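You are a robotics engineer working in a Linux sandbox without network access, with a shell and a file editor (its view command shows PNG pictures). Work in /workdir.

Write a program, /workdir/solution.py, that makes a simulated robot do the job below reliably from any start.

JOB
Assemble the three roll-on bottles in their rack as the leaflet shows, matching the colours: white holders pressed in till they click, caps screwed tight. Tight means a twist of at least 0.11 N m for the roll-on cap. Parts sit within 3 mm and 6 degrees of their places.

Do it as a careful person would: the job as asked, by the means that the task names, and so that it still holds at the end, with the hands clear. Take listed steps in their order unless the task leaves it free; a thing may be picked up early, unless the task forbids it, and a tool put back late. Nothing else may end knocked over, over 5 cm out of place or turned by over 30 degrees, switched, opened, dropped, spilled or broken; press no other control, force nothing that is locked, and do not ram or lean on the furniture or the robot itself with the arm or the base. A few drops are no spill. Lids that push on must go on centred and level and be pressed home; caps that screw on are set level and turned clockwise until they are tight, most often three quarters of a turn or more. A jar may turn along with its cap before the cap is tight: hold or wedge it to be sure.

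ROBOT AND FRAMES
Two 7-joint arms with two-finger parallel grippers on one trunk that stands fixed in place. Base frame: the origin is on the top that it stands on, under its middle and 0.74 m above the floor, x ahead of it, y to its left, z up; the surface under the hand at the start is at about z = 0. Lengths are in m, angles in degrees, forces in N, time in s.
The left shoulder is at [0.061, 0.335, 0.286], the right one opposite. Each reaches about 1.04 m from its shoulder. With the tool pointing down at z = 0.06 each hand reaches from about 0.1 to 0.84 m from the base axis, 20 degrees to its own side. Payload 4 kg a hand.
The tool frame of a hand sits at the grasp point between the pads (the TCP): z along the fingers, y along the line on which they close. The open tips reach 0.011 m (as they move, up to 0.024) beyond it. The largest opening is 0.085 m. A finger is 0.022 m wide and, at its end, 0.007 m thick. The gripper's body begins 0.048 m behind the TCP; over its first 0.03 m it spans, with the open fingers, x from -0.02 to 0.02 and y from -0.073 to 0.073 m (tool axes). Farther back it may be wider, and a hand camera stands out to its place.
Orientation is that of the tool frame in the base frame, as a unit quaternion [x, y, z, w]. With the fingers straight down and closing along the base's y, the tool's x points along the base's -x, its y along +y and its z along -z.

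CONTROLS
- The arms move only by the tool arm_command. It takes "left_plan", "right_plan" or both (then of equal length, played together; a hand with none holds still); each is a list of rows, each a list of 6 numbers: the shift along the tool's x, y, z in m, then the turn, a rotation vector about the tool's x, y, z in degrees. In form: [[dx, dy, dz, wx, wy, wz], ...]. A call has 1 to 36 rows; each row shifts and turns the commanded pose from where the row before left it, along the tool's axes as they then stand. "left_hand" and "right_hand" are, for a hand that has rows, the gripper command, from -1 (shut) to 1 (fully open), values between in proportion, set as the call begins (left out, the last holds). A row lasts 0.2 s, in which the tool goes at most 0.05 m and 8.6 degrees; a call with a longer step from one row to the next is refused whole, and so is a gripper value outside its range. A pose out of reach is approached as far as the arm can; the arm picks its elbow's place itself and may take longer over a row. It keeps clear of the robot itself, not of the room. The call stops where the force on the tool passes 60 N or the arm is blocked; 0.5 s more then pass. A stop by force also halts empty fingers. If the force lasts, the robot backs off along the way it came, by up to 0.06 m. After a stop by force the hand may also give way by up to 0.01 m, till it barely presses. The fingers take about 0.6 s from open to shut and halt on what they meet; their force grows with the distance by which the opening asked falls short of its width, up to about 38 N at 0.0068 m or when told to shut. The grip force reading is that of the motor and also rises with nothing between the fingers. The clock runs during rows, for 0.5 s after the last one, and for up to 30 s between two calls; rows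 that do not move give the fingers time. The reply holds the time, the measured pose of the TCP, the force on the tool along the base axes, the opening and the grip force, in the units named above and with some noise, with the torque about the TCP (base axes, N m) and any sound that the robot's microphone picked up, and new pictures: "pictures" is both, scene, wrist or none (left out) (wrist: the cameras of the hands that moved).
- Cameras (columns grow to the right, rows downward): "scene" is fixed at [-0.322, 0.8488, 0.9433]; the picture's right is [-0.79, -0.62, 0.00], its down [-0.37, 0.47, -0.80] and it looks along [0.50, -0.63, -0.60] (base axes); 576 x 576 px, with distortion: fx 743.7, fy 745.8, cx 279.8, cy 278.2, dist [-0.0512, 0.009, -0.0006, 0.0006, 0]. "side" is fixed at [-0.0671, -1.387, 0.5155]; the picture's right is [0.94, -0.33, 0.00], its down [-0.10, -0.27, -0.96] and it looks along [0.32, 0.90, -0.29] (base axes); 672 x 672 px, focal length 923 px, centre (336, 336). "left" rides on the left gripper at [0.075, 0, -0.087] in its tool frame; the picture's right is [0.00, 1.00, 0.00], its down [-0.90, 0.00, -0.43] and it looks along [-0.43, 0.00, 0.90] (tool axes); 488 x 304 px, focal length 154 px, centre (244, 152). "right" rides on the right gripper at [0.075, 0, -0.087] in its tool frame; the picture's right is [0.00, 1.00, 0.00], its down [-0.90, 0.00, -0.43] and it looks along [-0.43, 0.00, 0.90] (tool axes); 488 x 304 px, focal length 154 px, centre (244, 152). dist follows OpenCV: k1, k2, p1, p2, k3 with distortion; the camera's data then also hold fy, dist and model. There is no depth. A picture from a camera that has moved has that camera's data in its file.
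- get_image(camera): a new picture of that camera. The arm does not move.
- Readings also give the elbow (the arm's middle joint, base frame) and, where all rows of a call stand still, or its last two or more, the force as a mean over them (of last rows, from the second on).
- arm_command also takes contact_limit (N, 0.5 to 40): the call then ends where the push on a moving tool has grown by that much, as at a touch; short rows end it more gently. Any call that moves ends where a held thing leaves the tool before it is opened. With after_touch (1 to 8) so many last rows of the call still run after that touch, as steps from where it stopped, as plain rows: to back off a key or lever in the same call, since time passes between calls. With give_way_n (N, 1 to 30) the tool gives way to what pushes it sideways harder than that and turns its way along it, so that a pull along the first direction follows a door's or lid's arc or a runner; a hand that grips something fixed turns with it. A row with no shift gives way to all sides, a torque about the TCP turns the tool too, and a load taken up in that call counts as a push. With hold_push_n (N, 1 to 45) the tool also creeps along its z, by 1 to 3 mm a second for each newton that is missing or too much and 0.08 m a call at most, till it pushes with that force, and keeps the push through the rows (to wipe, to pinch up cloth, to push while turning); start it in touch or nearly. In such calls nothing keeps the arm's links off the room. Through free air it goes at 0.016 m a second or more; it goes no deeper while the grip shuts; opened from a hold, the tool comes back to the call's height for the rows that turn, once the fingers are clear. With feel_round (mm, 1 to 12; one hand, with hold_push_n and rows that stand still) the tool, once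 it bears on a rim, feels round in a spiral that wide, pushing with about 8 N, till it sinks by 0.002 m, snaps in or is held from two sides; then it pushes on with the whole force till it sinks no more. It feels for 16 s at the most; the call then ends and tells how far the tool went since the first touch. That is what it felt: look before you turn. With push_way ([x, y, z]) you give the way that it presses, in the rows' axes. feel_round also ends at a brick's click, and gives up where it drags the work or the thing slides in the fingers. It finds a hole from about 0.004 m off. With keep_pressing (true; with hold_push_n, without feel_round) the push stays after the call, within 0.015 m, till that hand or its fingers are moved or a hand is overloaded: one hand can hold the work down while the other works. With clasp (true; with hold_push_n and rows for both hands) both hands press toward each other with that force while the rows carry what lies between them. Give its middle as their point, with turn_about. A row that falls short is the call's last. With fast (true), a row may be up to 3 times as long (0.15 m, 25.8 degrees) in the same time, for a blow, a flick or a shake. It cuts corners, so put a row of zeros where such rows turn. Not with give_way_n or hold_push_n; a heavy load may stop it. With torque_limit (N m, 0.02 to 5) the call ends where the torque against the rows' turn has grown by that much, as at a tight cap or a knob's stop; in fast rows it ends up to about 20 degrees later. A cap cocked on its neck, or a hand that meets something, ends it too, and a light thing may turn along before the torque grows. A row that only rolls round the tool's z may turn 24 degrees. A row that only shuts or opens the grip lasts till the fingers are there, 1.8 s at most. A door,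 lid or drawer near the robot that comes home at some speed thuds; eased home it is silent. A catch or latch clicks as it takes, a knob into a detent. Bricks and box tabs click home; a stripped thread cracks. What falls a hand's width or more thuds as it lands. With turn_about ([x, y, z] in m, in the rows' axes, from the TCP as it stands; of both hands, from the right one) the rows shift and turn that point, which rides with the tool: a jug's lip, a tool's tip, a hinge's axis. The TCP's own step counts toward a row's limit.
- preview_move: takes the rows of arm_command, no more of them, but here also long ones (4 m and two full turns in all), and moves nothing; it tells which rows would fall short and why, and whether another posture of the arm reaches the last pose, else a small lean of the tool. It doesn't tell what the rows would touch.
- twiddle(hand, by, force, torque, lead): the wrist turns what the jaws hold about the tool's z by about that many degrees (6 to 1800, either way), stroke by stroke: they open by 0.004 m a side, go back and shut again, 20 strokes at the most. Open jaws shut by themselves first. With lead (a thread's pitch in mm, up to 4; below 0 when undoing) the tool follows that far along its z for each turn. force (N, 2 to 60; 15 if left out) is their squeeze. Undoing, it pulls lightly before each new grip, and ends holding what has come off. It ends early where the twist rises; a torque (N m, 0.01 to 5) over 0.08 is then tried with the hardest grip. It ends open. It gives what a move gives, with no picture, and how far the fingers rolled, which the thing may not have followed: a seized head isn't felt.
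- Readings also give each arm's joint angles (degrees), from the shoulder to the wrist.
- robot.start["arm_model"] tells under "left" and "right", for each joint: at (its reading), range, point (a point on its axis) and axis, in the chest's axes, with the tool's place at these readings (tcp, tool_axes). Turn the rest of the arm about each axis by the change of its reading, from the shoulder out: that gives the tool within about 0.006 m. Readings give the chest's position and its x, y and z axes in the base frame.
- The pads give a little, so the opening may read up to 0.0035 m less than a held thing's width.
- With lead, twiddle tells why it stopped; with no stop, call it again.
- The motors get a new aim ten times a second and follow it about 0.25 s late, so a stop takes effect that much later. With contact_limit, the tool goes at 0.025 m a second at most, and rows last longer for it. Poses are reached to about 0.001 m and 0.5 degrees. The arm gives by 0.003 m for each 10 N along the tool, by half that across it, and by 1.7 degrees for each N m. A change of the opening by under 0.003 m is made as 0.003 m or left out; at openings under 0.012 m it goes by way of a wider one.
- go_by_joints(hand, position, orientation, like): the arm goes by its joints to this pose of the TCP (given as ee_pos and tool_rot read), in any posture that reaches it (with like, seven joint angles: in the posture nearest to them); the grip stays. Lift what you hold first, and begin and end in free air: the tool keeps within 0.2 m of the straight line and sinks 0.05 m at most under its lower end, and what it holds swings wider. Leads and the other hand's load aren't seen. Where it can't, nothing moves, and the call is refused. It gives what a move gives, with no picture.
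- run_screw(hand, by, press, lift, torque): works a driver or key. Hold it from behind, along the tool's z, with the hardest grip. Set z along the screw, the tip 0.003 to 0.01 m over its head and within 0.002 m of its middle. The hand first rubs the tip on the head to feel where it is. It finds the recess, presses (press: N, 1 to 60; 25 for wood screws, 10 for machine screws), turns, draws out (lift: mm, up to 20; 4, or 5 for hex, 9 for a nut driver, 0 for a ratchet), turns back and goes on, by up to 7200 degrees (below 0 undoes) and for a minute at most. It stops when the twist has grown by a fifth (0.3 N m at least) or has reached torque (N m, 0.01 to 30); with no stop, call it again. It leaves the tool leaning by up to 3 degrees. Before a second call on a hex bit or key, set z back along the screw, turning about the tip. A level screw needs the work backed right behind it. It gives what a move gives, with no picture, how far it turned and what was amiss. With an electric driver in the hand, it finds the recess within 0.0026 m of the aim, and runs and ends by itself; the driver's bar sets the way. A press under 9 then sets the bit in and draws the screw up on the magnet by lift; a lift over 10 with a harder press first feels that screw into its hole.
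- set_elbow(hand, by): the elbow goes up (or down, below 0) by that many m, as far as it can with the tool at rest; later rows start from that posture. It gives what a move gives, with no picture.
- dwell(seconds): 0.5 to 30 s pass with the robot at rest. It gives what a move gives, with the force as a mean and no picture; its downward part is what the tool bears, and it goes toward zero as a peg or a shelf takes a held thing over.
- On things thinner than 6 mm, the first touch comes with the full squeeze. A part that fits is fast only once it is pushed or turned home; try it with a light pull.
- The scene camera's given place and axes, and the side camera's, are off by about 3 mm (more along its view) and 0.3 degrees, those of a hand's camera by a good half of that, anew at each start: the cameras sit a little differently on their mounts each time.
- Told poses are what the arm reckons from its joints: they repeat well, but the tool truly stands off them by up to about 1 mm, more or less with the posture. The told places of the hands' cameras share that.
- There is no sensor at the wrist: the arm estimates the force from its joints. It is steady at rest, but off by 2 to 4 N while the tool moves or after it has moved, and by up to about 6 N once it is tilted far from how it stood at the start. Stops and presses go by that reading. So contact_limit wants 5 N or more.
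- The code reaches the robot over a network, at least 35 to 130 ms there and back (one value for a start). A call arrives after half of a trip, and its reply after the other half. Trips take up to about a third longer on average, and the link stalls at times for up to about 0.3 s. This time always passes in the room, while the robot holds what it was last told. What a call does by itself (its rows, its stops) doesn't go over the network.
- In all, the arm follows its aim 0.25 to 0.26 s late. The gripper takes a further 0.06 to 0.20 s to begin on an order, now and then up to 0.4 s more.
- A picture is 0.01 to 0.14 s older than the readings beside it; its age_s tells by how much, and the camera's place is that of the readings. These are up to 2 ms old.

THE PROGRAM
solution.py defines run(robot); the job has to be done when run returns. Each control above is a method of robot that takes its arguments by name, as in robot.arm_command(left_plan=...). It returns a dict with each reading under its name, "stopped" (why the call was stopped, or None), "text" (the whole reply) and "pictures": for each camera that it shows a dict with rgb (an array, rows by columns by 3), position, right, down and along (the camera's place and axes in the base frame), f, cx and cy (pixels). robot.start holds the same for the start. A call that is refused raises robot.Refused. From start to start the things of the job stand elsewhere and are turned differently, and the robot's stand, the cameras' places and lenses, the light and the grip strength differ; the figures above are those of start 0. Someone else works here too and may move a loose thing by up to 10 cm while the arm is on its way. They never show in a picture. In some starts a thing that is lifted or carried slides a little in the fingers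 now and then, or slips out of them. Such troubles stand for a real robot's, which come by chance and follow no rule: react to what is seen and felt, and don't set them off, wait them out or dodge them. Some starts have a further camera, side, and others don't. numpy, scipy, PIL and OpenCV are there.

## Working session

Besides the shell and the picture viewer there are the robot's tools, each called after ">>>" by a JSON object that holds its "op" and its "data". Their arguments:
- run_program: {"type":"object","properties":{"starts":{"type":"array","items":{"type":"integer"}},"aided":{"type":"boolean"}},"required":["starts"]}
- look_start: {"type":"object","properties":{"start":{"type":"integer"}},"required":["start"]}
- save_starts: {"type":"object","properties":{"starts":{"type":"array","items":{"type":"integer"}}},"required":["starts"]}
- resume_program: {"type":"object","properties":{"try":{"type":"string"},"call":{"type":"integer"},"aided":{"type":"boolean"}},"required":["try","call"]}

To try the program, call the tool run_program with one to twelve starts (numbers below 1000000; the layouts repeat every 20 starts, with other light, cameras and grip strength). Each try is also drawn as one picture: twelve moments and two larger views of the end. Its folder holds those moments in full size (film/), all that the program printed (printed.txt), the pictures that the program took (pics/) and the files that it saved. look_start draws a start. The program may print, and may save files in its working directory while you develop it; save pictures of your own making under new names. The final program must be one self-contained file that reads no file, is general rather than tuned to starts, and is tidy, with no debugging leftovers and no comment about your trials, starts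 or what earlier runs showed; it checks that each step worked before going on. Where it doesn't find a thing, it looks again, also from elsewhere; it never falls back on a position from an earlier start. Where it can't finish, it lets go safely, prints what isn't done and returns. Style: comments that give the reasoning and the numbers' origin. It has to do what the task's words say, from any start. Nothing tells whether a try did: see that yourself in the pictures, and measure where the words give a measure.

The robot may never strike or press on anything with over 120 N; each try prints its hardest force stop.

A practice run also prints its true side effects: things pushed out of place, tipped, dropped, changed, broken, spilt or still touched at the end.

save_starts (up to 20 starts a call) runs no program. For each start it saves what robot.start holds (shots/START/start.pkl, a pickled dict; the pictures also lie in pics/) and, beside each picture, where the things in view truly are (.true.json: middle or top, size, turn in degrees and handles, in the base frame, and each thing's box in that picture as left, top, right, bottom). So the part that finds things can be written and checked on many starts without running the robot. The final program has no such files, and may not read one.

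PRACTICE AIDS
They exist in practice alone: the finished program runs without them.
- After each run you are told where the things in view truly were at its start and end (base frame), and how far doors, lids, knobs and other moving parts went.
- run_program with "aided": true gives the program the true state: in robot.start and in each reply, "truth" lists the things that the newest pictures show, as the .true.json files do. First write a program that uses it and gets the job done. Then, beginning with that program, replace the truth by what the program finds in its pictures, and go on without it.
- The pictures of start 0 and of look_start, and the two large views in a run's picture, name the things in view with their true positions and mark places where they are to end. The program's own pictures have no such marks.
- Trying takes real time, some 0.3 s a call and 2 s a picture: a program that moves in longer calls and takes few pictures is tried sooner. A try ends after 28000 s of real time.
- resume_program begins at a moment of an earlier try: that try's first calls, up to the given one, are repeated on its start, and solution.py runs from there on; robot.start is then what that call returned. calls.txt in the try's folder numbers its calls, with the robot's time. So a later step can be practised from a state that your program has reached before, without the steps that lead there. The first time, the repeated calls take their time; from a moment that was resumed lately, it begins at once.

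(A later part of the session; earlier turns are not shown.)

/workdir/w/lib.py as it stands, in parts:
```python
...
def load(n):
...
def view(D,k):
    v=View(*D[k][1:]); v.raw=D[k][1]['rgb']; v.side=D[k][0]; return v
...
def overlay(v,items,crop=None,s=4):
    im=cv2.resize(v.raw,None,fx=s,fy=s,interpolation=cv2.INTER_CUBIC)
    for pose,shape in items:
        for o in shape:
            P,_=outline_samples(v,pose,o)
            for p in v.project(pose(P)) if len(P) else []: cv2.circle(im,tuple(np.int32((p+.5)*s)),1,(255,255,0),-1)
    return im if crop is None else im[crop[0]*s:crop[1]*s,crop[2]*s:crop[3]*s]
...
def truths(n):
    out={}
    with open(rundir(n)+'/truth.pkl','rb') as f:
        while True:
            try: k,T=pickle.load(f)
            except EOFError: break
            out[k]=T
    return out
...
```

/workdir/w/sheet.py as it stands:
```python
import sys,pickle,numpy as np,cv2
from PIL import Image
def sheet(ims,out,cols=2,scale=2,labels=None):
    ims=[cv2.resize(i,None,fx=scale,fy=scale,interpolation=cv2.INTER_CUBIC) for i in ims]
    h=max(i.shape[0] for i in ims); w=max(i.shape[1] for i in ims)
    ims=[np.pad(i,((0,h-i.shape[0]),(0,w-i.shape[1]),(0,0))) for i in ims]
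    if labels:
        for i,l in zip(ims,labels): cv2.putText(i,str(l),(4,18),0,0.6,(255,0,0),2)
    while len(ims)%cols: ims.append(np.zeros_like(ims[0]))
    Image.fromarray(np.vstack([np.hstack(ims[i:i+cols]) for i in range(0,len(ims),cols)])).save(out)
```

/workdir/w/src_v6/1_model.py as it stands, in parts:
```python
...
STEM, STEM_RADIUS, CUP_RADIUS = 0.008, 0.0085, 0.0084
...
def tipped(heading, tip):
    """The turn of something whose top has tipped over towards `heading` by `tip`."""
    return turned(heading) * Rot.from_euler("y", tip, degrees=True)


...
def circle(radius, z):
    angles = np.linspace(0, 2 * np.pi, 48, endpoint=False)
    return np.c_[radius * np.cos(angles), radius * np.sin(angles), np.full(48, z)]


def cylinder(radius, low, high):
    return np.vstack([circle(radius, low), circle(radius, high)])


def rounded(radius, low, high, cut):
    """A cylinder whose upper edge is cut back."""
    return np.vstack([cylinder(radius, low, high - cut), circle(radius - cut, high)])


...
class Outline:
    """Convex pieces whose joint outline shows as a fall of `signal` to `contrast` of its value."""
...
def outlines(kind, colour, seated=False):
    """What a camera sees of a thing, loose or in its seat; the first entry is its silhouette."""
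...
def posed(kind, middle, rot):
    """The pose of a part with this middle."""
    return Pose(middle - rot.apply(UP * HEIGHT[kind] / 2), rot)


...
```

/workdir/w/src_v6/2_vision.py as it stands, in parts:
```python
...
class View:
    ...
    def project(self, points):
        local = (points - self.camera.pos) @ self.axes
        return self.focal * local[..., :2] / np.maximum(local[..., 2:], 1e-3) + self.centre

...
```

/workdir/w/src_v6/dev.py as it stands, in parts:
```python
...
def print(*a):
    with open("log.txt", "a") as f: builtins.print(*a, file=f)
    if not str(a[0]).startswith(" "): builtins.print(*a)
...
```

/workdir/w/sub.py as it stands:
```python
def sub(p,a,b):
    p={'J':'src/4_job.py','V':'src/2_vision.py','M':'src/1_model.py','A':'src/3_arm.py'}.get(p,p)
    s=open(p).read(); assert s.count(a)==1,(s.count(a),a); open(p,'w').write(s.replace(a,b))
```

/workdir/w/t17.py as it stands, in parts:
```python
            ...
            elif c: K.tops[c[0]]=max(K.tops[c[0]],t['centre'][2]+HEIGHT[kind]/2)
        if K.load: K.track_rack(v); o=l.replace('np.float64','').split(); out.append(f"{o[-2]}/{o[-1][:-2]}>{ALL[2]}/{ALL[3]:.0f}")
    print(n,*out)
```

>>> {"op": "run_program", "data": {"starts": [15,16,17,0,2,6], "aided": true}}

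```text
start 15: the program ran to its end; ended at 1737 s after 780 calls; force stops 0; side effects: none; picture: runs/031_start15/film.png
truly, at the start (base frame, m): capping rack middle [0.183, -0.01, 0.015], turned -147.0 degrees; roll-on bottle middle [0.422, 0.389, 0.04], turned -88.0 degrees; roller ball middle [0.299, -0.457, 0.013], turned -90.0 degrees; roll-on bottle middle [0.425, 0.317, 0.04], turned -88.0 degrees; roller ball middle [0.3, -0.313, 0.013], turned -90.0 degrees; roll-on bottle middle [0.42, 0.461, 0.04], turned -88.0 degrees; roller ball middle [0.3, -0.385, 0.013], turned -90.0 degrees; ball holder middle [0.3, 0.457, 0.015], turned -88.0 degrees; roll-on cap middle [0.42, -0.314, 0.023], turned -90.0 degrees; ball holder middle [0.302, 0.385, 0.015], turned -88.0 degrees; roll-on cap middle [0.42, -0.386, 0.023], turned -90.0 degrees; ball holder middle [0.305, 0.313, 0.015], turned -88.0 degrees; roll-on cap middle [0.419, -0.458, 0.023], turned -90.0 degrees; roll-on leaflet middle [0.618, -0.386, 0.133], turned -90.0 degrees; second roll-on tray middle [0.36, -0.386, 0.006], turned -90.0 degrees; first roll-on tray middle [0.362, 0.387, 0.006], turned -88.0 degrees
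truly, at the end (base frame, m): capping rack middle [0.183, -0.01, 0.015], turned -147.0 degrees; roll-on bottle middle [0.243, 0.019, 0.045], turned 30.0 degrees; roll-on bottle middle [0.187, -0.017, 0.045], turned 120.0 degrees; roll-on bottle middle [0.131, -0.052, 0.045], turned -150.0 degrees; roller ball middle [0.131, -0.052, 0.089], turned 160.0 degrees; ball holder middle [0.187, -0.017, 0.081], turned -137.0 degrees; roll-on cap middle [0.243, 0.019, 0.084], turned -150.0 degrees; ball holder middle [0.243, 0.019, 0.081], turned 89.0 degrees; roll-on cap middle [0.187, -0.017, 0.084], turned -150.0 degrees; ball holder middle [0.131, -0.052, 0.081], turned -57.0 degrees; roll-on cap middle [0.131, -0.052, 0.084], turned -164.0 degrees; second roll-on tray middle [0.36, -0.386, 0.006], turned -90.0 degrees; first roll-on tray middle [0.362, 0.387, 0.006], turned -88.0 degrees; roll-on leaflet middle [0.618, -0.386, 0.133], turned -90.0 degrees
ASIDE bottle green [-0.0843  3.2361  0.    ]
DROP bottle violet 0 [0.419  0.4619 0.1035]
Mishap: dropped.
Standing up the fallen violet bottle.
DROP holder pink 0.93 [0.2462 0.0513 0.1528]
Mishap: dropped.
Mishap: the white holder is not where it was.
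Mishap: the white holder is not where it was.
DROP holder violet 0.32 [0.2225 0.2164 0.1524]
Mishap: dropped.
Standing up the fallen white holder.
Standing up the fallen white holder.
ASIDE holder violet [ 2.1611 -0.8184  0.    ]
DROP ball violet 0.79 [ 0.1668 -0.1251  0.1472]
Mishap: dropped.
DROP cap pink 0 [ 0.4194 -0.3134  0.1107]
Mishap: dropped.
Standing up the fallen pink cap.
Standing up the fallen pink cap.
ASIDE cap pink [2.7259 1.9558 0.    ]
Mishap: the pink cap caught on a rim.
real 2541 cpu 144

start 16: the program ran to its end; ended at 1717 s after 807 calls; force stops 0; side effects: none; picture: runs/031_start16/film.png
truly, at the start (base frame, m): capping rack middle [0.197, -0.057, 0.015], turned -34.0 degrees; roll-on bottle middle [0.473, 0.226, 0.04], turned -113.0 degrees; roller ball middle [0.292, -0.515, 0.013], turned -88.0 degrees; roll-on bottle middle [0.445, 0.159, 0.04], turned -113.0 degrees; roller ball middle [0.288, -0.371, 0.013], turned -88.0 degrees; roll-on bottle middle [0.501, 0.292, 0.04], turned -113.0 degrees; roller ball middle [0.29, -0.443, 0.013], turned -88.0 degrees; ball holder middle [0.39, 0.339, 0.015], turned -113.0 degrees; roll-on cap middle [0.408, -0.367, 0.023], turned -88.0 degrees; ball holder middle [0.362, 0.272, 0.015], turned -113.0 degrees; roll-on cap middle [0.41, -0.439, 0.023], turned -88.0 degrees; ball holder middle [0.334, 0.206, 0.015], turned -113.0 degrees; roll-on cap middle [0.412, -0.511, 0.023], turned -88.0 degrees; roll-on leaflet middle [0.617, -0.49, 0.133], turned -92.0 degrees; second roll-on tray middle [0.35, -0.441, 0.006], turned -88.0 degrees; first roll-on tray middle [0.417, 0.249, 0.006], turned -113.0 degrees
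truly, at the end (base frame, m): capping rack middle [0.197, -0.057, 0.015], turned -34.0 degrees; roll-on bottle middle [0.146, -0.013, 0.045], turned 54.0 degrees; roller ball middle [0.146, -0.013, 0.089], turned 132.0 degrees; roll-on bottle middle [0.201, -0.05, 0.045], turned -126.0 degrees; roller ball middle [0.201, -0.05, 0.089], turned 56.0 degrees; roll-on bottle middle [0.256, -0.087, 0.045], turned 144.0 degrees; roller ball middle [0.256, -0.087, 0.089], turned -172.0 degrees; ball holder middle [0.146, -0.013, 0.081], turned 140.0 degrees; roll-on cap middle [0.146, -0.013, 0.084], turned -115.0 degrees; ball holder middle [0.256, -0.087, 0.081], turned 34.0 degrees; roll-on cap middle [0.201, -0.05, 0.084], turned -134.0 degrees; ball holder middle [0.201, -0.05, 0.081], turned 169.0 degrees; roll-on cap middle [0.256, -0.087, 0.084], turned -51.0 degrees; second roll-on tray middle [0.35, -0.441, 0.006], turned -88.0 degrees; first roll-on tray middle [0.417, 0.249, 0.006], turned -113.0 degrees; roll-on leaflet middle [0.617, -0.49, 0.133], turned -92.0 degrees
ASIDE bottle green [-1.4438  2.695   0.    ]
DROP bottle violet 0.27 [0.4344 0.1888 0.1765]
Mishap: dropped.
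Standing up the fallen violet bottle.
Standing up the fallen violet bottle.
DROP holder green 0.6 [0.2663 0.0784 0.1528]
Mishap: dropped.
Standing up the fallen white holder.
DROP holder violet 0 [ 0.3953 -0.0558  0.1213]
Mishap: dropped.
Standing up the fallen white holder.
Mishap: the left arm didn't get there (stopped (left hand): the held thing left the tool; the commanded pose is now the measured one).
Standing up the fallen white holder.
ASIDE holder violet [-2.3019  0.2637  0.    ]
DROP ball violet 0.49 [ 0.2731 -0.2701  0.1464]
Mishap: dropped.
DROP cap pink 0 [ 0.4083 -0.3678  0.0805]
Mishap: dropped.
ASIDE cap pink [-0.6961  1.8782  0.    ]
DROP cap violet 0 [ 0.4114 -0.5113  0.1265]
Mishap: dropped.
Standing up the fallen violet cap.
real 2436 cpu 147

start 17: the program ran to its end; ended at 2619 s after 1144 calls; force stops 0; side effects: none; picture: runs/031_start17/film.png
truly, at the start (base frame, m): capping rack middle [0.2, -0.005, 0.015], turned -37.0 degrees; roll-on bottle middle [0.442, 0.393, 0.04], turned -111.0 degrees; roller ball middle [0.296, -0.349, 0.013], turned -88.0 degrees; roll-on bottle middle [0.416, 0.326, 0.04], turned -111.0 degrees; roller ball middle [0.29, -0.205, 0.013], turned -88.0 degrees; roll-on bottle middle [0.468, 0.46, 0.04], turned -111.0 degrees; roller ball middle [0.293, -0.277, 0.013], turned -88.0 degrees; ball holder middle [0.356, 0.503, 0.015], turned -111.0 degrees; roll-on cap middle [0.41, -0.2, 0.023], turned -88.0 degrees; ball holder middle [0.33, 0.436, 0.015], turned -111.0 degrees; roll-on cap middle [0.413, -0.272, 0.023], turned -88.0 degrees; ball holder middle [0.304, 0.369, 0.015], turned -111.0 degrees; roll-on cap middle [0.416, -0.344, 0.023], turned -88.0 degrees; first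 roll-on tray middle [0.386, 0.414, 0.006], turned -111.0 degrees; second roll-on tray middle [0.353, -0.274, 0.006], turned -88.0 degrees; roll-on leaflet middle [0.61, -0.33, 0.133], turned -90.0 degrees
truly, at the end (base frame, m): capping rack middle [0.2, -0.005, 0.015], turned -37.0 degrees; roll-on bottle middle [0.152, 0.04, 0.045], turned 51.0 degrees; roller ball middle [0.152, 0.04, 0.089], turned -133.0 degrees; roll-on bottle middle [0.205, 0.001, 0.045], turned -129.0 degrees; roller ball middle [0.204, 0.002, 0.089], turned 46.0 degrees; roll-on bottle middle [0.258, -0.038, 0.045], turned -129.0 degrees; roller ball middle [0.258, -0.038, 0.089], turned 62.0 degrees; ball holder middle [0.152, 0.04, 0.081], turned 105.0 degrees; roll-on cap middle [0.152, 0.04, 0.084], turned 139.0 degrees; ball holder middle [0.258, -0.038, 0.081], turned -114.0 degrees; roll-on cap middle [0.205, 0.001, 0.084], turned 175.0 degrees; ball holder middle [0.205, 0.001, 0.081], turned 165.0 degrees; roll-on cap middle [0.258, -0.038, 0.084], turned -115.0 degrees; first roll-on tray middle [0.386, 0.414, 0.006], turned -111.0 degrees; second roll-on tray middle [0.353, -0.274, 0.006], turned -88.0 degrees; roll-on leaflet middle [0.61, -0.33, 0.133], turned -90.0 degrees
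DROP bottle violet 0.44 [0.3763 0.2434 0.1764]
Mishap: dropped.
ASIDE bottle violet [1.2219 1.1407 0.    ]
DROP holder green 0 [0.3295 0.4355 0.1458]
Mishap: dropped.
Standing up the fallen white holder.
Mishap: the white holder is not where it was.
Standing up the fallen white holder.
Standing up the fallen white holder.
Mishap: the white holder is not where it was.
Standing up the fallen white holder.
Mishap: the white holder is not where it was.
Looking elsewhere: there is no room to look from near by.
Mishap: no white holder is to be seen.
Looking elsewhere: there is no room to look from near by.
Standing up the fallen white holder.
Mishap: the white holder is not where it was.
Standing up the fallen white holder.
Standing up the fallen white holder.
Mishap: the white holder is not where it was.
Standing up the fallen white holder.
Standing up the fallen white holder.
DROP holder violet 0.49 [0.3506 0.0116 0.1526]
Mishap: dropped.
Standing up the fallen white holder.
ASIDE holder violet [-3.3858 -0.562   0.    ]
DROP ball pink 0 [ 0.2933 -0.3482  0.0957]
Mishap: dropped.
Mishap: the pink ball is not where it was.
Mishap: the pink ball is not where it was.
Mishap: the pink ball is not where it was.
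Mishap: the fingers met something on the way to the pink ball.
Mishap: the pink cap is not where it was.
DROP cap pink 0.03 [ 0.3437 -0.2637  0.1562]
Mishap: dropped.
Standing up the fallen pink cap.
ASIDE cap pink [-1.4297  0.7598  0.    ]
DROP cap green 0 [ 0.4134 -0.2707  0.1172]
Mishap: dropped.
Standing up the fallen green cap.
Standing up the fallen green cap.
real 3933 cpu 321

start 0: the program ran to its end; ended at 1477 s after 693 calls; force stops 0; side effects: roller purple ball on the floor; picture: runs/031_start0/film.png
truly, at the start (base frame, m): capping rack middle [0.258, -0.022, 0.015], turned 140.0 degrees; roll-on bottle middle [0.451, 0.275, 0.04], turned -77.0 degrees; roller ball middle [0.3, -0.457, 0.013], turned -90.0 degrees; roll-on bottle middle [0.468, 0.205, 0.04], turned -77.0 degrees; roller ball middle [0.3, -0.313, 0.013], turned -90.0 degrees; roll-on bottle middle [0.435, 0.345, 0.04], turned -77.0 degrees; roller ball middle [0.3, -0.385, 0.013], turned -90.0 degrees; ball holder middle [0.318, 0.318, 0.015], turned -77.0 degrees; roll-on cap middle [0.42, -0.313, 0.023], turned -90.0 degrees; ball holder middle [0.334, 0.248, 0.015], turned -77.0 degrees; roll-on cap middle [0.42, -0.385, 0.023], turned -90.0 degrees; ball holder middle [0.351, 0.178, 0.015], turned -77.0 degrees; roll-on cap middle [0.42, -0.457, 0.023], turned -90.0 degrees; second roll-on tray middle [0.36, -0.385, 0.006], turned -90.0 degrees; first roll-on tray middle [0.393, 0.261, 0.006], turned -77.0 degrees; roll-on leaflet middle [0.621, -0.444, 0.133], turned -91.0 degrees
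truly, at the end (base frame, m): capping rack middle [0.258, -0.022, 0.015], turned 140.0 degrees; roll-on bottle middle [0.303, -0.071, 0.045], turned -132.0 degrees; roller ball middle [0.304, -0.071, 0.089], turned -51.0 degrees; roll-on bottle middle [0.253, -0.028, 0.045], turned -132.0 degrees; roller ball middle [0.252, -0.028, 0.089], turned -62.0 degrees; roll-on bottle middle [0.202, 0.014, 0.045], turned -130.0 degrees; roller ball middle [0.27, -0.948, -0.732], turned 87.0 degrees; ball holder middle [0.202, 0.014, 0.081], turned -70.0 degrees; roll-on cap middle [0.303, -0.071, 0.084], turned -69.0 degrees; ball holder middle [0.253, -0.028, 0.081], turned 170.0 degrees; roll-on cap middle [0.253, -0.028, 0.084], turned -176.0 degrees; ball holder middle [0.303, -0.071, 0.081], turned -43.0 degrees; roll-on cap middle [0.42, -0.457, 0.023], turned -90.0 degrees; second roll-on tray middle [0.36, -0.385, 0.006], turned -90.0 degrees; small parcel middle [0.2, 0.75, 0.16], turned 0.0 degrees; first roll-on tray middle [0.393, 0.261, 0.006], turned -77.0 degrees
DROP bottle pink 0.53 [0.3723 0.0903 0.1768]
Mishap: dropped.
Standing up the fallen pink bottle.
Standing up the fallen pink bottle.
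ASIDE bottle green [-1.696   0.3759  0.    ]
ASIDE holder pink [2.6294 1.1296 0.    ]
DROP holder green 0.27 [0.3129 0.1722 0.1529]
Mishap: dropped.
DROP ball violet 0 [ 0.2963 -0.3843  0.1032]
Mishap: dropped.
Mishap: no violet ball is to be seen.
Mishap: no violet ball is to be seen.
Mishap: no violet ball is to be seen.
Mishap: the pink cap is not where it was.
DROP cap pink 0 [ 0.4674 -0.3656  0.1406]
Mishap: dropped.
ASIDE cap green [0.0887 2.6653 0.    ]
Mishap: the green cap caught on a rim.
Not done: the ball for the violet pocket.
Not done: the cap for the violet pocket.
real 2201 cpu 197

start 2: the program ran to its end; ended at 1268 s after 612 calls; force stops 0; side effects: roller green ball on the floor; picture: runs/031_start2/film.png
truly, at the start (base frame, m): capping rack middle [0.194, -0.018, 0.015], turned -97.0 degrees; roll-on bottle middle [0.48, 0.29, 0.04], turned -118.0 degrees; roller ball middle [0.3, -0.407, 0.013], turned -90.0 degrees; roll-on bottle middle [0.446, 0.226, 0.04], turned -118.0 degrees; roller ball middle [0.3, -0.263, 0.013], turned -90.0 degrees; roll-on bottle middle [0.514, 0.353, 0.04], turned -118.0 degrees; roller ball middle [0.3, -0.335, 0.013], turned -90.0 degrees; ball holder middle [0.408, 0.41, 0.015], turned -118.0 degrees; roll-on cap middle [0.42, -0.263, 0.023], turned -90.0 degrees; ball holder middle [0.374, 0.347, 0.015], turned -118.0 degrees; roll-on cap middle [0.42, -0.335, 0.023], turned -90.0 degrees; ball holder middle [0.34, 0.283, 0.015], turned -118.0 degrees; roll-on cap middle [0.42, -0.407, 0.023], turned -90.0 degrees; roll-on leaflet middle [0.616, -0.379, 0.133], turned -92.0 degrees; second roll-on tray middle [0.36, -0.335, 0.006], turned -90.0 degrees; first roll-on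 tray middle [0.427, 0.318, 0.006], turned -118.0 degrees
truly, at the end (base frame, m): capping rack middle [0.194, -0.018, 0.015], turned -97.0 degrees; roll-on bottle middle [0.209, 0.047, 0.045], turned 81.0 degrees; roller ball middle [0.209, 0.047, 0.089], turned 60.0 degrees; roll-on bottle middle [0.201, -0.019, 0.045], turned 174.0 degrees; roller ball middle [0.974, -0.19, -0.732], turned -167.0 degrees; roll-on bottle middle [0.194, -0.084, 0.045], turned 171.0 degrees; roller ball middle [0.195, -0.084, 0.089], turned 46.0 degrees; ball holder middle [0.201, -0.019, 0.081], turned 80.0 degrees; roll-on cap middle [0.209, 0.047, 0.084], turned -144.0 degrees; ball holder middle [0.209, 0.047, 0.081], turned 109.0 degrees; roll-on cap middle [0.42, -0.335, 0.023], turned -90.0 degrees; ball holder middle [0.194, -0.084, 0.081], turned -68.0 degrees; roll-on cap middle [0.194, -0.084, 0.084], turned -113.0 degrees; second roll-on tray middle [0.36, -0.335, 0.006], turned -90.0 degrees; first roll-on tray middle [0.427, 0.318, 0.006], turned -118.0 degrees; roll-on leaflet middle [0.616, -0.379, 0.133], turned -92.0 degrees
DROP bottle pink 0.45 [0.3573 0.1801 0.1773]
Mishap: dropped.
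ASIDE bottle green [ 1.5892 -1.3873  0.    ]
DROP holder green 1 [ 0.2022 -0.0182  0.1529]
Mishap: dropped.
Mishap: the holder doesn't go home.
DROP holder violet 0.03 [0.3363 0.2731 0.1529]
Mishap: dropped.
DROP ball green 0.63 [ 0.2387 -0.1116  0.1481]
Mishap: dropped.
Mishap: no green ball is to be seen.
Mishap: no green ball is to be seen.
Mishap: no green ball is to be seen.
ASIDE cap pink [-1.5025  1.3264  0.    ]
Not done: the ball for the green pocket.
Not done: the cap for the green pocket.
real 1880 cpu 146

start 6: the program ran to its end; ended at 1513 s after 685 calls; force stops 0; side effects: none; picture: runs/031_start6/film.png
truly, at the start (base frame, m): capping rack middle [0.17, 0.038, 0.015], turned 92.0 degrees; roll-on bottle middle [0.383, 0.348, 0.04], turned -93.0 degrees; roller ball middle [0.237, -0.356, 0.013], turned -90.0 degrees; roll-on bottle middle [0.38, 0.276, 0.04], turned -93.0 degrees; roller ball middle [0.236, -0.212, 0.013], turned -90.0 degrees; roll-on bottle middle [0.387, 0.42, 0.04], turned -93.0 degrees; roller ball middle [0.237, -0.284, 0.013], turned -90.0 degrees; ball holder middle [0.267, 0.426, 0.015], turned -93.0 degrees; roll-on cap middle [0.356, -0.212, 0.023], turned -90.0 degrees; ball holder middle [0.264, 0.354, 0.015], turned -93.0 degrees; roll-on cap middle [0.357, -0.284, 0.023], turned -90.0 degrees; ball holder middle [0.26, 0.282, 0.015], turned -93.0 degrees; roll-on cap middle [0.357, -0.356, 0.023], turned -90.0 degrees; roll-on leaflet middle [0.57, -0.359, 0.133], turned -89.0 degrees; first roll-on tray middle [0.324, 0.351, 0.006], turned -93.0 degrees; second roll-on tray middle [0.297, -0.284, 0.006], turned -90.0 degrees
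truly, at the end (base frame, m): capping rack middle [0.17, 0.038, 0.015], turned 90.0 degrees; roll-on bottle middle [0.163, -0.028, 0.045], turned 179.0 degrees; roller ball middle [0.162, -0.027, 0.089], turned -86.0 degrees; roll-on bottle middle [0.162, 0.038, 0.045], turned 178.0 degrees; roll-on bottle middle [0.161, 0.104, 0.045], turned 178.0 degrees; roller ball middle [0.161, 0.104, 0.09], turned -105.0 degrees; ball holder middle [0.161, 0.104, 0.082], turned -119.0 degrees; roll-on cap middle [0.163, -0.028, 0.084], turned 90.0 degrees; ball holder middle [0.163, -0.028, 0.081], turned -139.0 degrees; roll-on cap middle [0.162, 0.038, 0.084], turned 0.0 degrees; ball holder middle [0.162, 0.038, 0.081], turned -92.0 degrees; roll-on cap middle [0.161, 0.104, 0.084], turned -136.0 degrees; first roll-on tray middle [0.324, 0.351, 0.006], turned -93.0 degrees; second roll-on tray middle [0.297, -0.284, 0.006], turned -90.0 degrees; roll-on leaflet middle [0.57, -0.359, 0.133], turned -89.0 degrees
ASIDE bottle pink [-2.9202  1.1816  0.    ]
DROP bottle violet 0.97 [0.1662 0.1135 0.1762]
Mishap: dropped.
DROP holder pink 0.68 [0.2015 0.0944 0.152 ]
Mishap: dropped.
ASIDE holder pink [ 0.1861 -1.8555  0.    ]
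DROP holder green 0.38 [0.2296 0.2792 0.1523]
Mishap: dropped.
DROP ball pink 0.58 [ 0.1928 -0.1677  0.1492]
Mishap: dropped.
DROP cap green 0 [ 0.3561 -0.2837  0.1261]
Mishap: dropped.
Standing up the fallen green cap.
ASIDE cap green [1.6337 3.0461 0.    ]
DROP cap violet 0.72 [ 0.2154 -0.0236  0.1561]
Mishap: dropped.
Standing up the fallen violet cap.
Standing up the fallen violet cap.
Standing up the fallen violet cap.
real 2222 cpu 108
```

```bash
cd /workdir; grep -E "=====|\[view|# close|# all|# plan|Mishap|Standing|DROP|Looking" runs/031_start17/log.txt | awk '/DROP holder green/{p=1} /DROP holder violet/{p=0} p' | sed 's/np.float64//g' | cut -c1-170 | awk '/\[view/{v=$2; next} {print v, $0}' | head -70
```

```text
 DROP holder green 0 [0.3295 0.4355 0.1458]
 Mishap: dropped.
54   # ===== holder green
58   # all [('white holder', [302.0, 368.0, 17.0], 79, -66, 0.57, 13), ('white holder', [329.0, 336.0, 12.0], 68, -80, 0.7, 22), ('white holder', [330.0, 337.0, 15.0], 180, 
60   # all [('white holder', [304.0, 370.0, 17.0], 79, -139, 0.59, 16), ('white holder', [304.0, 369.0, 15.0], 0, 0, 0.89, 118), ('white holder', [331.0, 338.0, 15.0], 180, 
60   # plan 5.1
61   # close [0.304  0.3687 0.005 ] [-0.3016 -0.0856  0.    ] 0.0 0.89
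64   # ===== holder violet
66   # all [('white holder', [331.0, 338.0, 15.0], 180, 0, 0.78, 35), ('white holder', [331.0, 338.0, 17.0], 70, -156, 0.74, 23), ('white holder', [519.0, -129.0, 16.0], 69,
68   # all [('white holder', [331.0, 338.0, 15.0], 180, 0, 0.65, 26), ('white holder', [331.0, 338.0, 17.0], 76, -162, 0.6, 15), ('white holder', [332.0, 337.0, 17.0], 76, 1
68 Standing up the fallen white holder.
69   # plan 19.8
70   # close [0.3313 0.3377 0.025 ] [ 0.2757 -0.1228  0.    ] 0.0 0.51
70 Mishap: the white holder is not where it was.
71   # ===== holder violet
73   # all [('white holder', [331.0, 338.0, 17.0], 79, -95, 0.73, 22), ('white holder', [330.0, 338.0, 15.0], 180, 0, 0.76, 31), ('white holder', [331.0, 338.0, 17.0], 72, -
75   # all [('white holder', [331.0, 338.0, 15.0], 180, 0, 0.66, 27), ('white holder', [331.0, 338.0, 17.0], 72, -169, 0.63, 19), ('white holder', [332.0, 337.0, 17.0], 75, 
75 Standing up the fallen white holder.
76   # plan 27.7
77   # close [0.3427 0.3302 0.014 ] [ 3.0501 -1.6344  0.    ] -14.2 0.67
79   # all [('white holder', [542.0, 80.0, 12.0], 73, 148, 0.53, 8), ('white holder', [542.0, 80.0, 12.0], 71, 132, 0.55, 11), ('white holder', [541.0, 80.0, 10.0], 180, 0, 
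79 Standing up the fallen white holder.
80   # plan 2.4
81   # close [0.5475 0.0719 0.0083] [-0.1336 -0.2816 -0.    ] -5.2 0.24
81 Mishap: the white holder is not where it was.
82   # ===== holder violet
84   # all [('white holder', [541.0, 79.0, 12.0], 65, 6, 0.61, 14), ('white holder', [67.0, -435.0, 17.0], 71, -64, 0.69, 8), ('white holder', [65.0, -441.0, 12.0], 75, -117
86   # all [('white holder', [542.0, 81.0, 11.0], 70, 151, 0.6, 16), ('white holder', [541.0, 80.0, 10.0], 180, 0, 0.55, 13), ('white holder', [541.0, 81.0, 12.0], 72, 121, 
86 Standing up the fallen white holder.
87   # plan 0.8
88   # close [0.5508 0.0747 0.0081] [ 0.4818 -1.24    0.    ] -1.3 0.45
88 Mishap: the white holder is not where it was.
89   # ===== holder violet
91   # all [('pink cap', [409.0, -199.0, 25.0], 74, -96, 0.77, 33), ('pink cap', [409.0, -200.0, 21.0], 89, 87, 0.92, 28), ('white holder', [520.0, -134.0, 17.0], 72, -54, 0
93   # all [('white holder', [542.0, 80.0, 12.0], 74, 136, 0.54, 9), ('white holder', [541.0, 80.0, 10.0], 180, 0, 0.53, 10)]
93 Looking elsewhere: there is no room to look from near by.
95   # all [('green cap', [412.0, -273.0, 23.0], 0, 0, 1.15, 102), ('pink cap', [409.0, -198.0, 23.0], 0, 0, 0.94, 93), ('pink cap', [410.0, -200.0, 21.0], 91, 104, 0.57, 23
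97   # all []
99   # all [('pink cap', [410.0, -199.0, 23.0], 0, 0, 1.02, 81), ('green cap', [411.0, -276.0, 18.0], 180, 0, 0.61, 33), ('green cap', [412.0, -273.0, 23.0], 0, 0, 1.17, 96)
101   # all []
103   # all [('pink cap', [409.0, -200.0, 23.0], 0, 0, 0.96, 128), ('white holder', [293.0, -351.0, 17.0], 62, -23, 0.54, 3)]
105   # all []
107   # all [('pink cap', [409.0, -197.0, 21.0], 88, -107, 0.66, 18), ('pink cap', [409.0, -197.0, 20.0], 90, 74, 0.93, 22), ('pink cap', [410.0, -193.0, 23.0], 0, 0, 1.0, 26
109   # all [('green cap', [412.0, -271.0, 23.0], 180, 0, 0.61, 40), ('pink cap', [409.0, -200.0, 23.0], 0, 0, 0.96, 77), ('green cap', [412.0, -271.0, 23.0], 0, 0, 1.04, 91)
111   # all [('green cap', [413.0, -273.0, 23.0], 180, 0, 0.53, 21), ('green cap', [413.0, -273.0, 23.0], 0, 0, 1.09, 104), ('pink cap', [409.0, -200.0, 23.0], 0, 0, 0.89, 75
111 Mishap: no white holder is to be seen.
112   # ===== holder violet
114   # all [('pink cap', [411.0, -194.0, 21.0], 91, -179, 0.72, 17), ('pink cap', [407.0, -194.0, 21.0], 88, 0, 0.74, 20), ('white holder', [520.0, -135.0, 17.0], 73, -61, 0
116   # all [('white holder', [541.0, 80.0, 10.0], 180, 0, 0.55, 12)]
116 Looking elsewhere: there is no room to look from near by.
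118   # all [('pink cap', [409.0, -200.0, 23.0], 0, 0, 0.95, 75), ('green cap', [413.0, -271.0, 23.0], 0, 0, 1.03, 89), ('violet cap', [415.0, -344.0, 23.0], 0, 0, 0.96, 46),
120   # all [('pink cap', [409.0, -198.0, 23.0], 0, 0, 0.93, 92), ('green cap', [413.0, -277.0, 18.0], 180, 0, 0.71, 54), ('green cap', [413.0, -274.0, 23.0], 0, 0, 1.2, 110)
122   # all []
124   # all []
126   # all [('pink cap', [410.0, -199.0, 23.0], 0, 0, 0.96, 72), ('green cap', [411.0, -278.0, 18.0], 180, 0, 0.51, 13), ('green cap', [412.0, -273.0, 23.0], 0, 0, 1.19, 99)
128   # all [('white holder', [543.0, 80.0, 12.0], 82, 149, 0.55, 11), ('white holder', [541.0, 80.0, 10.0], 180, 0, 0.57, 15), ('white holder', [541.0, 81.0, 12.0], 72, 133,
128 Standing up the fallen white holder.
129   # plan 20.3
130   # close [0.5418 0.0804 0.02  ] [ 0.3249 -0.0522  0.    ] 0.0 0.51
130 Mishap: the white holder is not where it was.
131   # ===== holder violet
133   # all [('white holder', [544.0, 79.0, 16.0], 69, -135, 0.68, 17), ('white holder', [543.0, 80.0, 12.0], 61, 41, 0.56, 12), ('pink cap', [411.0, -194.0, 21.0], 91, -180,
135   # all [('white holder', [541.0, 80.0, 10.0], 180, 0, 0.58, 16), ('white holder', [542.0, 81.0, 12.0], 74, 154, 0.53, 8), ('white holder', [542.0, 80.0, 12.0], 76, 124, 
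135 Standing up the fallen white holder.
136   # plan 20.3
137   # close [0.5412 0.0805 0.02  ] [0.2469 0.3642 0.    ] 0.0 0.71
139   # all [('white holder', [545.0, 119.0, 17.0], 77, 144, 0.52, 8)]
141   # all [('white holder', [539.0, 119.0, 17.0], 65, 4, 0.63, 15), ('pink cap', [409.0, -199.0, 26.0], 70, -97, 0.86, 43), ('pink cap', [408.0, -199.0, 21.0], 89, 86, 0.88
143   # all [('white holder', [543.0, 118.0, 17.0], 61, -108, 0.6, 28), ('white holder', [542.0, 118.0, 15.0], 180, 0, 0.62, 22)]
143 Standing up the fallen white holder.
```

```bash
cd /workdir; grep -E "=====|\[view|# close|# all|# plan|Mishap|Standing|DROP|Looking" runs/031_start17/log.txt | awk '/DROP ball pink/{p=1} /DROP cap pink/{p=0} p' | sed 's/np.float64//g' | cut -c1-150 | awk '/\[view/{v=$2; next} {print v, $0}' | head -50; echo; grep -E "=====|\[view|# close|# all|# plan|Mishap|Standing|DROP|Looking" runs/031_start15/log.txt | awk '/DROP holder pink/{p=1} /===== holder green/{p=0} p' | sed 's/np.float64//g' | cut -c1-150 | awk '/\[view/{v=$2; next} {print v, $0}' | head -30
```

```text
 DROP ball pink 0 [ 0.2933 -0.3482  0.0957]
 Mishap: dropped.
180   # ===== ball pink
184   # all [('green cap', [414.0, -271.0, 23.0], 0, 0, 1.02, 80), ('pink ball', [398.0, -346.0, 13.0], 0, 0, 1.0, 36), ('violet ball', [293.0, -276.0, 13
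186   # all [('green cap', [413.0, -271.0, 23.0], 0, 0, 1.01, 89), ('green cap', [413.0, -269.0, 22.0], 86, -89, 0.62, 29), ('green ball', [289.0, -204.0,
186   # plan 8.3
187   # close [ 0.3978 -0.3463  0.005 ] [0. 0. 0.] 0.0 -0.29
187 Mishap: the pink ball is not where it was.
188   # ===== ball pink
190   # all [('green cap', [414.0, -271.0, 23.0], 0, 0, 1.0, 68), ('pink cap', [411.0, -196.0, 21.0], 94, -88, 0.81, 52), ('green ball', [290.0, -204.0, 1
192   # all [('green cap', [414.0, -271.0, 23.0], 0, 0, 1.02, 89), ('violet ball', [294.0, -276.0, 13.0], 0, 0, 1.0, 34), ('green ball', [289.0, -204.0, 1
192   # plan 23.5
193   # close [ 0.3982 -0.3463  0.005 ] [0. 0. 0.] 0.0 -0.29
193 Mishap: the pink ball is not where it was.
194   # ===== ball pink
196   # all [('green cap', [414.0, -271.0, 23.0], 0, 0, 1.0, 68), ('green ball', [290.0, -204.0, 13.0], 0, 0, 1.0, 25), ('pink cap', [411.0, -196.0, 21.0]
198   # all [('green cap', [413.0, -271.0, 23.0], 0, 0, 1.01, 88), ('green ball', [288.0, -203.0, 8.0], 0, 0, 1.0, 23), ('violet ball', [293.0, -276.0, 13
198   # plan 40.2
199   # close [ 0.398  -0.3463  0.005 ] [0. 0. 0.] 0.0 -0.29
199 Mishap: the pink ball is not where it was.
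200   # ===== ball pink
202   # all [('green cap', [414.0, -271.0, 23.0], 0, 0, 1.0, 68), ('green ball', [290.0, -204.0, 13.0], 0, 0, 1.0, 25), ('pink cap', [411.0, -195.0, 22.0]
204   # all [('green cap', [413.0, -271.0, 23.0], 0, 0, 1.01, 88), ('green ball', [289.0, -204.0, 13.0], 0, 0, 0.98, 22), ('green cap', [413.0, -269.0, 22
204   # plan 42.3
205   # close [ 0.3985 -0.3465  0.005 ] [ 0.5066 -0.3553  0.    ] 0.0 1.0
205 Mishap: the fingers met something on the way to the pink ball.
206   # ===== ball pink
208   # all [('green cap', [414.0, -271.0, 23.0], 0, 0, 1.0, 68), ('pink cap', [411.0, -197.0, 21.0], 93, -86, 0.79, 49), ('green ball', [291.0, -204.0, 1
210   # all [('green cap', [413.0, -271.0, 23.0], 0, 0, 1.01, 88), ('green ball', [289.0, -204.0, 13.0], 0, 0, 1.0, 23), ('green cap', [413.0, -269.0, 22.
210   # plan 43.7
211   # close [ 0.3979 -0.3465  0.005 ] [ 0.6591 -0.2771  0.    ] 0.0 0.98
214   # ===== ball green
216   # all [('green cap', [414.0, -271.0, 23.0], 0, 0, 1.0, 68), ('green ball', [290.0, -204.0, 13.0], 0, 0, 1.0, 25), ('pink cap', [411.0, -196.0, 21.0]
218   # all [('green cap', [414.0, -271.0, 23.0], 0, 0, 0.98, 73), ('pink cap', [411.0, -199.0, 23.0], 0, 0, 0.96, 69), ('green ball', [290.0, -204.0, 13.
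218   # plan 0.9
219   # close [ 0.2902 -0.2038  0.005 ] [0.1373 0.0159 0.    ] 0.0 1.0
222   # ===== ball violet
224   # all [('green cap', [414.0, -272.0, 23.0], 0, 0, 1.0, 68), ('pink cap', [411.0, -196.0, 22.0], 95, -86, 0.81, 51), ('pink cap', [411.0, -199.0, 23.
226   # all [('green cap', [414.0, -271.0, 23.0], 0, 0, 1.04, 106), ('pink cap', [411.0, -199.0, 23.0], 0, 0, 0.97, 97), ('violet cap', [423.0, -336.0, 23
226   # plan 5.0
227   # close [ 0.2933 -0.2763  0.005 ] [ 0.0983 -0.2855  0.    ] 0.0 1.0
230   # ===== cap pink
232   # all [('green cap', [414.0, -271.0, 23.0], 0, 0, 1.0, 68), ('pink cap', [411.0, -196.0, 21.0], 93, -86, 0.8, 50), ('pink cap', [411.0, -198.0, 23.0
234   # all [('green cap', [413.0, -271.0, 23.0], 0, 0, 1.03, 90), ('pink cap', [410.0, -199.0, 23.0], 0, 0, 0.96, 80), ('violet cap', [422.0, -336.0, 23.
234   # plan 1.0
235   # close [ 0.4102 -0.1987  0.005 ] [0. 0. 0.] 0.0 -0.32
235 Mishap: the pink cap is not where it was.
236   # ===== cap pink
238   # all [('green cap', [414.0, -271.0, 23.0], 0, 0, 1.0, 68), ('pink cap', [349.0, -272.0, 23.0], 0, 0, 1.0, 62), ('pink cap', [348.0, -270.0, 18.0], 
240   # all [('green cap', [414.0, -271.0, 23.0], 0, 0, 1.01, 92), ('pink cap', [349.0, -272.0, 23.0], 0, 0, 0.96, 79), ('violet cap', [424.0, -339.0, 22.

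 DROP holder pink 0.93 [0.2462 0.0513 0.1528]
 Mishap: dropped.
50   # ===== holder pink
54   # all [('white holder', [302.0, 323.0, 12.0], 77, -163, 0.68, 21), ('white holder', [303.0, 318.0, 17.0], 78, 4, 0.63, 18), ('white holder', [304.0,
56   # all [('white holder', [302.0, 385.0, 15.0], 0, 0, 0.91, 128), ('white holder', [304.0, 314.0, 15.0], 0, 0, 0.91, 126), ('white holder', [301.0, 38
56   # plan 6.2
57   # close [0.3001 0.3163 0.005 ] [-4.3732  2.6014  0.    ] 0.0 -0.2
57 Mishap: the white holder is not where it was.
58   # ===== holder pink
60   # all [('white holder', [302.0, 386.0, 15.0], 0, 0, 0.83, 78), ('white holder', [302.0, 386.0, 17.0], 76, -139, 0.79, 26), ('white holder', [301.0, 
62   # all [('white holder', [302.0, 385.0, 17.0], 76, 171, 0.54, 10), ('white holder', [261.0, 340.0, 15.0], 0, 0, 0.9, 122), ('white holder', [302.0, 3
62   # plan 6.2
63   # close [0.3023 0.3852 0.005 ] [ 0.535  -0.2629  0.    ] 0.0 1.0
```

```bash
cd /workdir/w; cat > t21.py <<'E'
from lib import *
n=(31,17); D=load(n); T=truths(n)
ims=[];lab=[]
for k in (67,68,70,85,86,92,130,137):
    v=view(D,k)
    c=[t for t in T[k] if t['name']=='ball holder' and t['centre'][2]<.03]
    t=min(c,key=lambda t:np.linalg.norm(np.array(t['centre'])-v.tool.pos))
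    print(k,t['centre'],t.get('tilt'))
    pose=posed('holder',np.array(t['centre']),tipped(0,180))
    u,w=v.project(np.array(t['centre'])).astype(int)
    crop=(w-22,w+22,u-22,u+22)
    ims+= [overlay(v,[],crop,7)]; lab+=[str(k)]
    if k in (68,70,86,130): ims+=[overlay(v,[(pose,outlines('holder','white'))],crop,7)]; lab+=['']
sheet(ims,'/workdir/w/z.png',4,1,lab)
E
python3 t21.py | tail -8
```

```text
67 [0.331, 0.338, 0.015] 180
68 [0.331, 0.338, 0.015] 180
70 [0.331, 0.338, 0.015] 180
85 [0.542, 0.08, 0.01] 180
86 [0.542, 0.08, 0.01] 180
92 [0.542, 0.08, 0.01] 180
130 [0.542, 0.08, 0.01] 180
137 [0.542, 0.08, 0.01] 180
```

View /workdir/w/z.png

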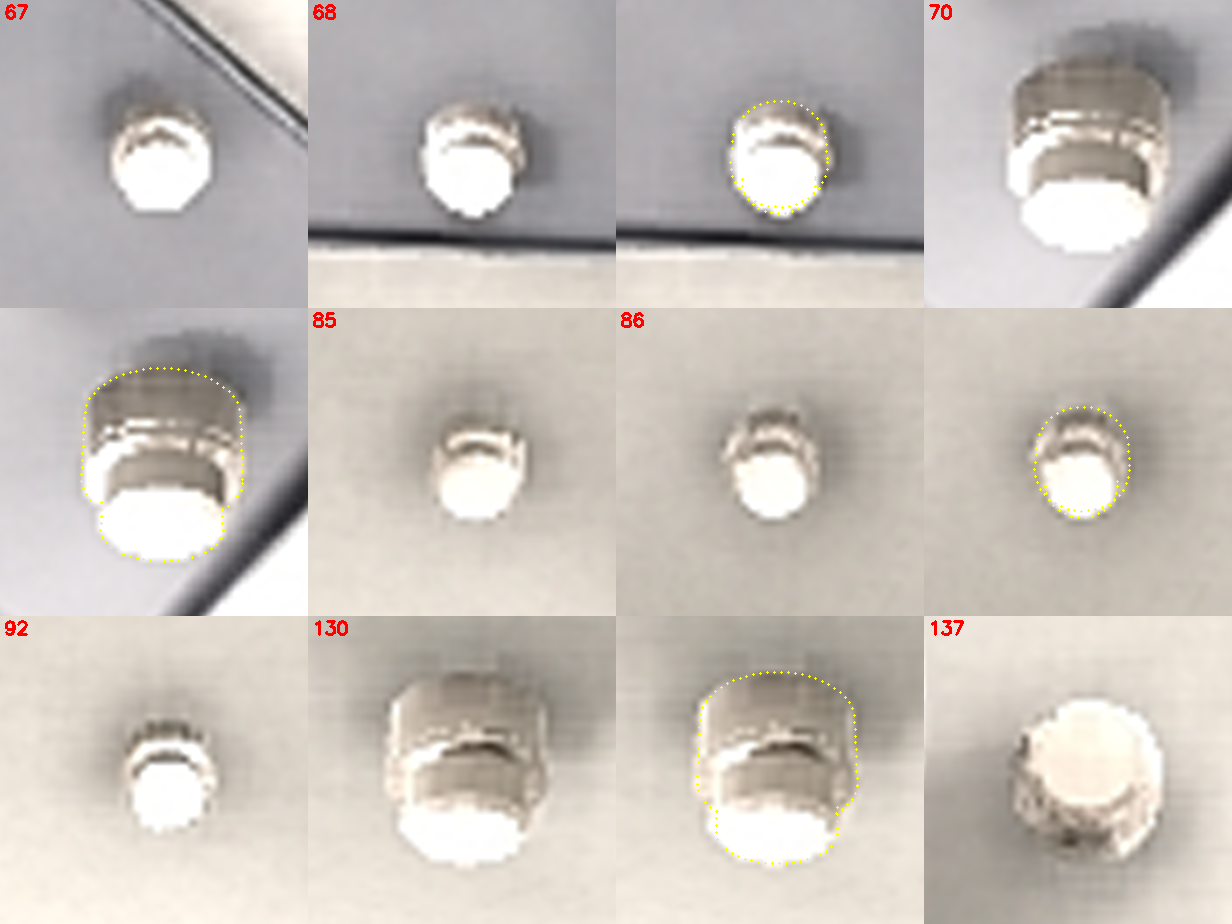

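```bash
cd /workdir/w; cat t12.py; nproc
```

```text
# offline check of identify on all logged surveys with truth
from lib import *
import re,lib,time
from multiprocessing import Pool
ALL=[]
def nt(tag,L): ALL[:]=L
lib.note=nt
def pairs(n):
    L=open(sorted(glob.glob(rundir(n)+'/[lp][or]*.txt'))[0]).read().split('\n'); ks=[]; out=[]; tops=dict.fromkeys(HUES,RACK_TOP); rack=None; cur=None; mis=False
    for l in L:
        m=re.search(r'\[view (\d+)',l)
        if m: ks.append(int(m.group(1)))
        m=re.search(r'===== (\w+) (\w+)',l)
        if m: cur=m.groups()
        if 'Mishap' in l: mis=True
        if l.startswith('  # all') and mis and 'no ' not in l: out.append((ks[-2:],cur))
    return out
def work(n):
    D=load(n); T=truths(n); res=[]; seen=set()
    for ks,cur in pairs(n):
        vs=[view(D,k) for k in ks]; tr=T[ks[0]]+T[ks[1]]
        racks=[t for k in sorted(T) if k<=ks[1] for t in T[k] if t['name']=='capping rack']
        J=Job.__new__(Job); J.rack=upright(*racks[-1]['centre'][:2],0,racks[-1]['yaw']); J.tops=dict.fromkeys(HUES,RACK_TOP)
        parts=[t for t in tr if t['name'] in NAMES]
        loose=[]
        for t in parts:
            c=[c for c in HUES if np.linalg.norm(J.seat(c,0)[:2]-t['centre'][:2])<.005]
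            if c: J.tops[c[0]]=max(J.tops[c[0]],t['centre'][2]+HEIGHT[NAMES[t['name']]]/2)
            elif t['centre'] not in [a['centre'] for a in loose]: loose.append(t)
        key=(tuple(np.round(vs[0].tool.pos,2)),tuple(sorted(tuple(np.round(t['centre'],2)) for t in loose)))
        if key in seen: continue
        seen.add(key)
        kinds=('bottle','holder') if vs[0].side=='left' else ('ball','cap')
        sorts=sorted({(k,shade(k,c)) for k in kinds for c in HUES}); t0=time.time()
        J.leaflet=leaflet_zone(.46); J.kinds={0:kinds}; J.to_do=[(k,c) for k in kinds for c in HUES]; J.fallen=True; found=[f for f in J.loose_parts(0,vs) if f.score>(SEEN if vs[0].tool.pos[2]<.2 else 0)]; dt=time.time()-t0
        near=vs[0].tool.pos[2]<.2; mid=(vs[0].tool.pos+vs[1].tool.pos)/2
        for t in loose:
            k=NAMES[t['name']]; d=np.linalg.norm(np.array(t['centre'])[:2]-mid[:2])
            if k not in kinds or d>(.05 if near else .17): continue
            m=[f for f in found if np.linalg.norm(f.middle-t['centre'])<.012]
            tt=0 if k=='ball' else t.get('tilt',0)
            ok=m and m[0].kind==k and abs(m[0].pose.tilt-tt)<25
            riv=sorted([(a[2],a[4],a[5]) for a in ALL if np.linalg.norm(np.array(a[1])/1000-t['centre'])<.02],key=lambda a:-a[2])[:3]
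            res.append((n,ks,'near' if near else 'far','OK' if ok else 'BAD',k,t['centre'],tt,riv,round(dt,1)))
        for f in found:
            if all(np.linalg.norm(f.middle-t['centre'])>.012 for t in loose): res.append((n,ks,'near' if near else 'far','FALSE',str(f),f.middle.round(3).tolist(),round(f.pose.tilt),[(round(f.score,2),round((f.score-.45)*f.extent))],0))
    return res
if __name__=='__main__':
    runs=[eval(a) for a in sys.argv[1:]]
    with Pool(2) as p: R=sum(p.map(work,runs),[])
    pickle.dump(R,open('t12.pkl','wb'))
    from collections import Counter
    print(Counter((r[2],r[3]) for r in R), 'max time',max(r[-1] for r in R))
    for r in R:
        if r[3]=='BAD' or r[3]=='OK' and r[2]=='near' and len(r[7])>1 and r[7][1][2]>.6*r[7][0][2]: print(*r[:-1])
    for r in sorted([r for r in R if r[3]=='FALSE'],key=lambda r:-r[7][0][1])[:14]: print(*r[:-1])
2
```

```bash
cd /workdir/w; cat > t22.py <<'E'
import t12,pickle,sys
from collections import Counter
R=pickle.load(open(sys.argv[1],'rb'))
R=[r for r in R if 'holder' in r[4]]
print(Counter((r[2],r[3]) for r in R))
for r in R:
    if r[3]=='BAD' or r[3]=='OK' and r[2]=='near' and r[6]>20: print(r[0],r[1],r[2],r[3],r[6],r[7])
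print('FALSE',[(r[2],r[6],r[7][0][0]) for r in R if r[3]=='FALSE' and r[7][0][0]>.55])
E
RUNS="(31,17) (31,15) (31,16) (31,2) (31,6) (31,0)"; (time python3 t12.py $RUNS) 2>&1 | grep -E "Counter|real"; cp t12.pkl a.pkl
python3 - <<'E'
from sub import sub
sub('M','''        stem = [] if seated else [cylinder(STEM_RADIUS, 0, STEM)]
        # On the light table little more than its rim stands out.
        return [Outline("white", 0.92, [rounded(radius, STEM, top, 0.0006)] + stem),
                Outline("white", 0.92, [circle(radius - 0.0004, top)], above),
''','''        stem = [] if seated else [cylinder(STEM_RADIUS, 0, STEM)]
        # On the light table little more than the end that is up stands out.
        return [Outline("white", 0.92, [rounded(radius, STEM, top, 0.0006)] + stem),
                Outline("white", 0.92, [circle(STEM_RADIUS, 0)], below),
                Outline("white", 0.92, [circle(radius - 0.0004, top)], above),
''')
E
(time python3 t12.py $RUNS) 2>&1 | grep -E "Counter|real"; cp t12.pkl b.pkl
```

```text
Counter({('far', 'OK'): 187, ('near', 'OK'): 106, ('far', 'FALSE'): 91, ('near', 'FALSE'): 21, ('near', 'BAD'): 8, ('far', 'BAD'): 1}) max time 14.9
real	7m26.344s
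Still running in the background as job /tmp/bash_jobs.1000/79030f99e0f2 (pid 9315).
```

```bash
J=/tmp/bash_jobs.1000/79030f99e0f2; for i in $(seq 1 110); do [ -f $J/rc ] && break; sleep 5; done; cat $J/stdout $J/stderr; cat $J/rc; cd /workdir/w; grep -n -A6 'stem = ' src/1_model.py; ls -la a.pkl b.pkl
```

```text
Counter({('far', 'OK'): 187, ('near', 'OK'): 106, ('far', 'FALSE'): 91, ('near', 'FALSE'): 21, ('near', 'BAD'): 8, ('far', 'BAD'): 1}) max time 14.9
real	7m26.344s
Counter({('far', 'OK'): 186, ('near', 'OK'): 107, ('far', 'FALSE'): 88, ('near', 'FALSE'): 22, ('near', 'BAD'): 7, ('far', 'BAD'): 2}) max time 14.8
real	7m41.984s
0
123:        stem = [] if seated else [cylinder(STEM_RADIUS, 0, STEM)]
124-        # On the light table little more than the end that is up stands out.
125-        return [Outline("white", 0.92, [rounded(radius, STEM, top, 0.0006)] + stem),
126-                Outline("white", 0.92, [circle(STEM_RADIUS, 0)], below),
127-                Outline("white", 0.92, [circle(radius - 0.0004, top)], above),
128-                Outline("dark", 0.85, [circle(CUP_RADIUS, top)], above)]
129-    if kind == "cap":
-rw-r--r-- 1 agent agent 43952 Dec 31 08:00 a.pkl
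-rw-r--r-- 1 agent agent 43600 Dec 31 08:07 b.pkl
```

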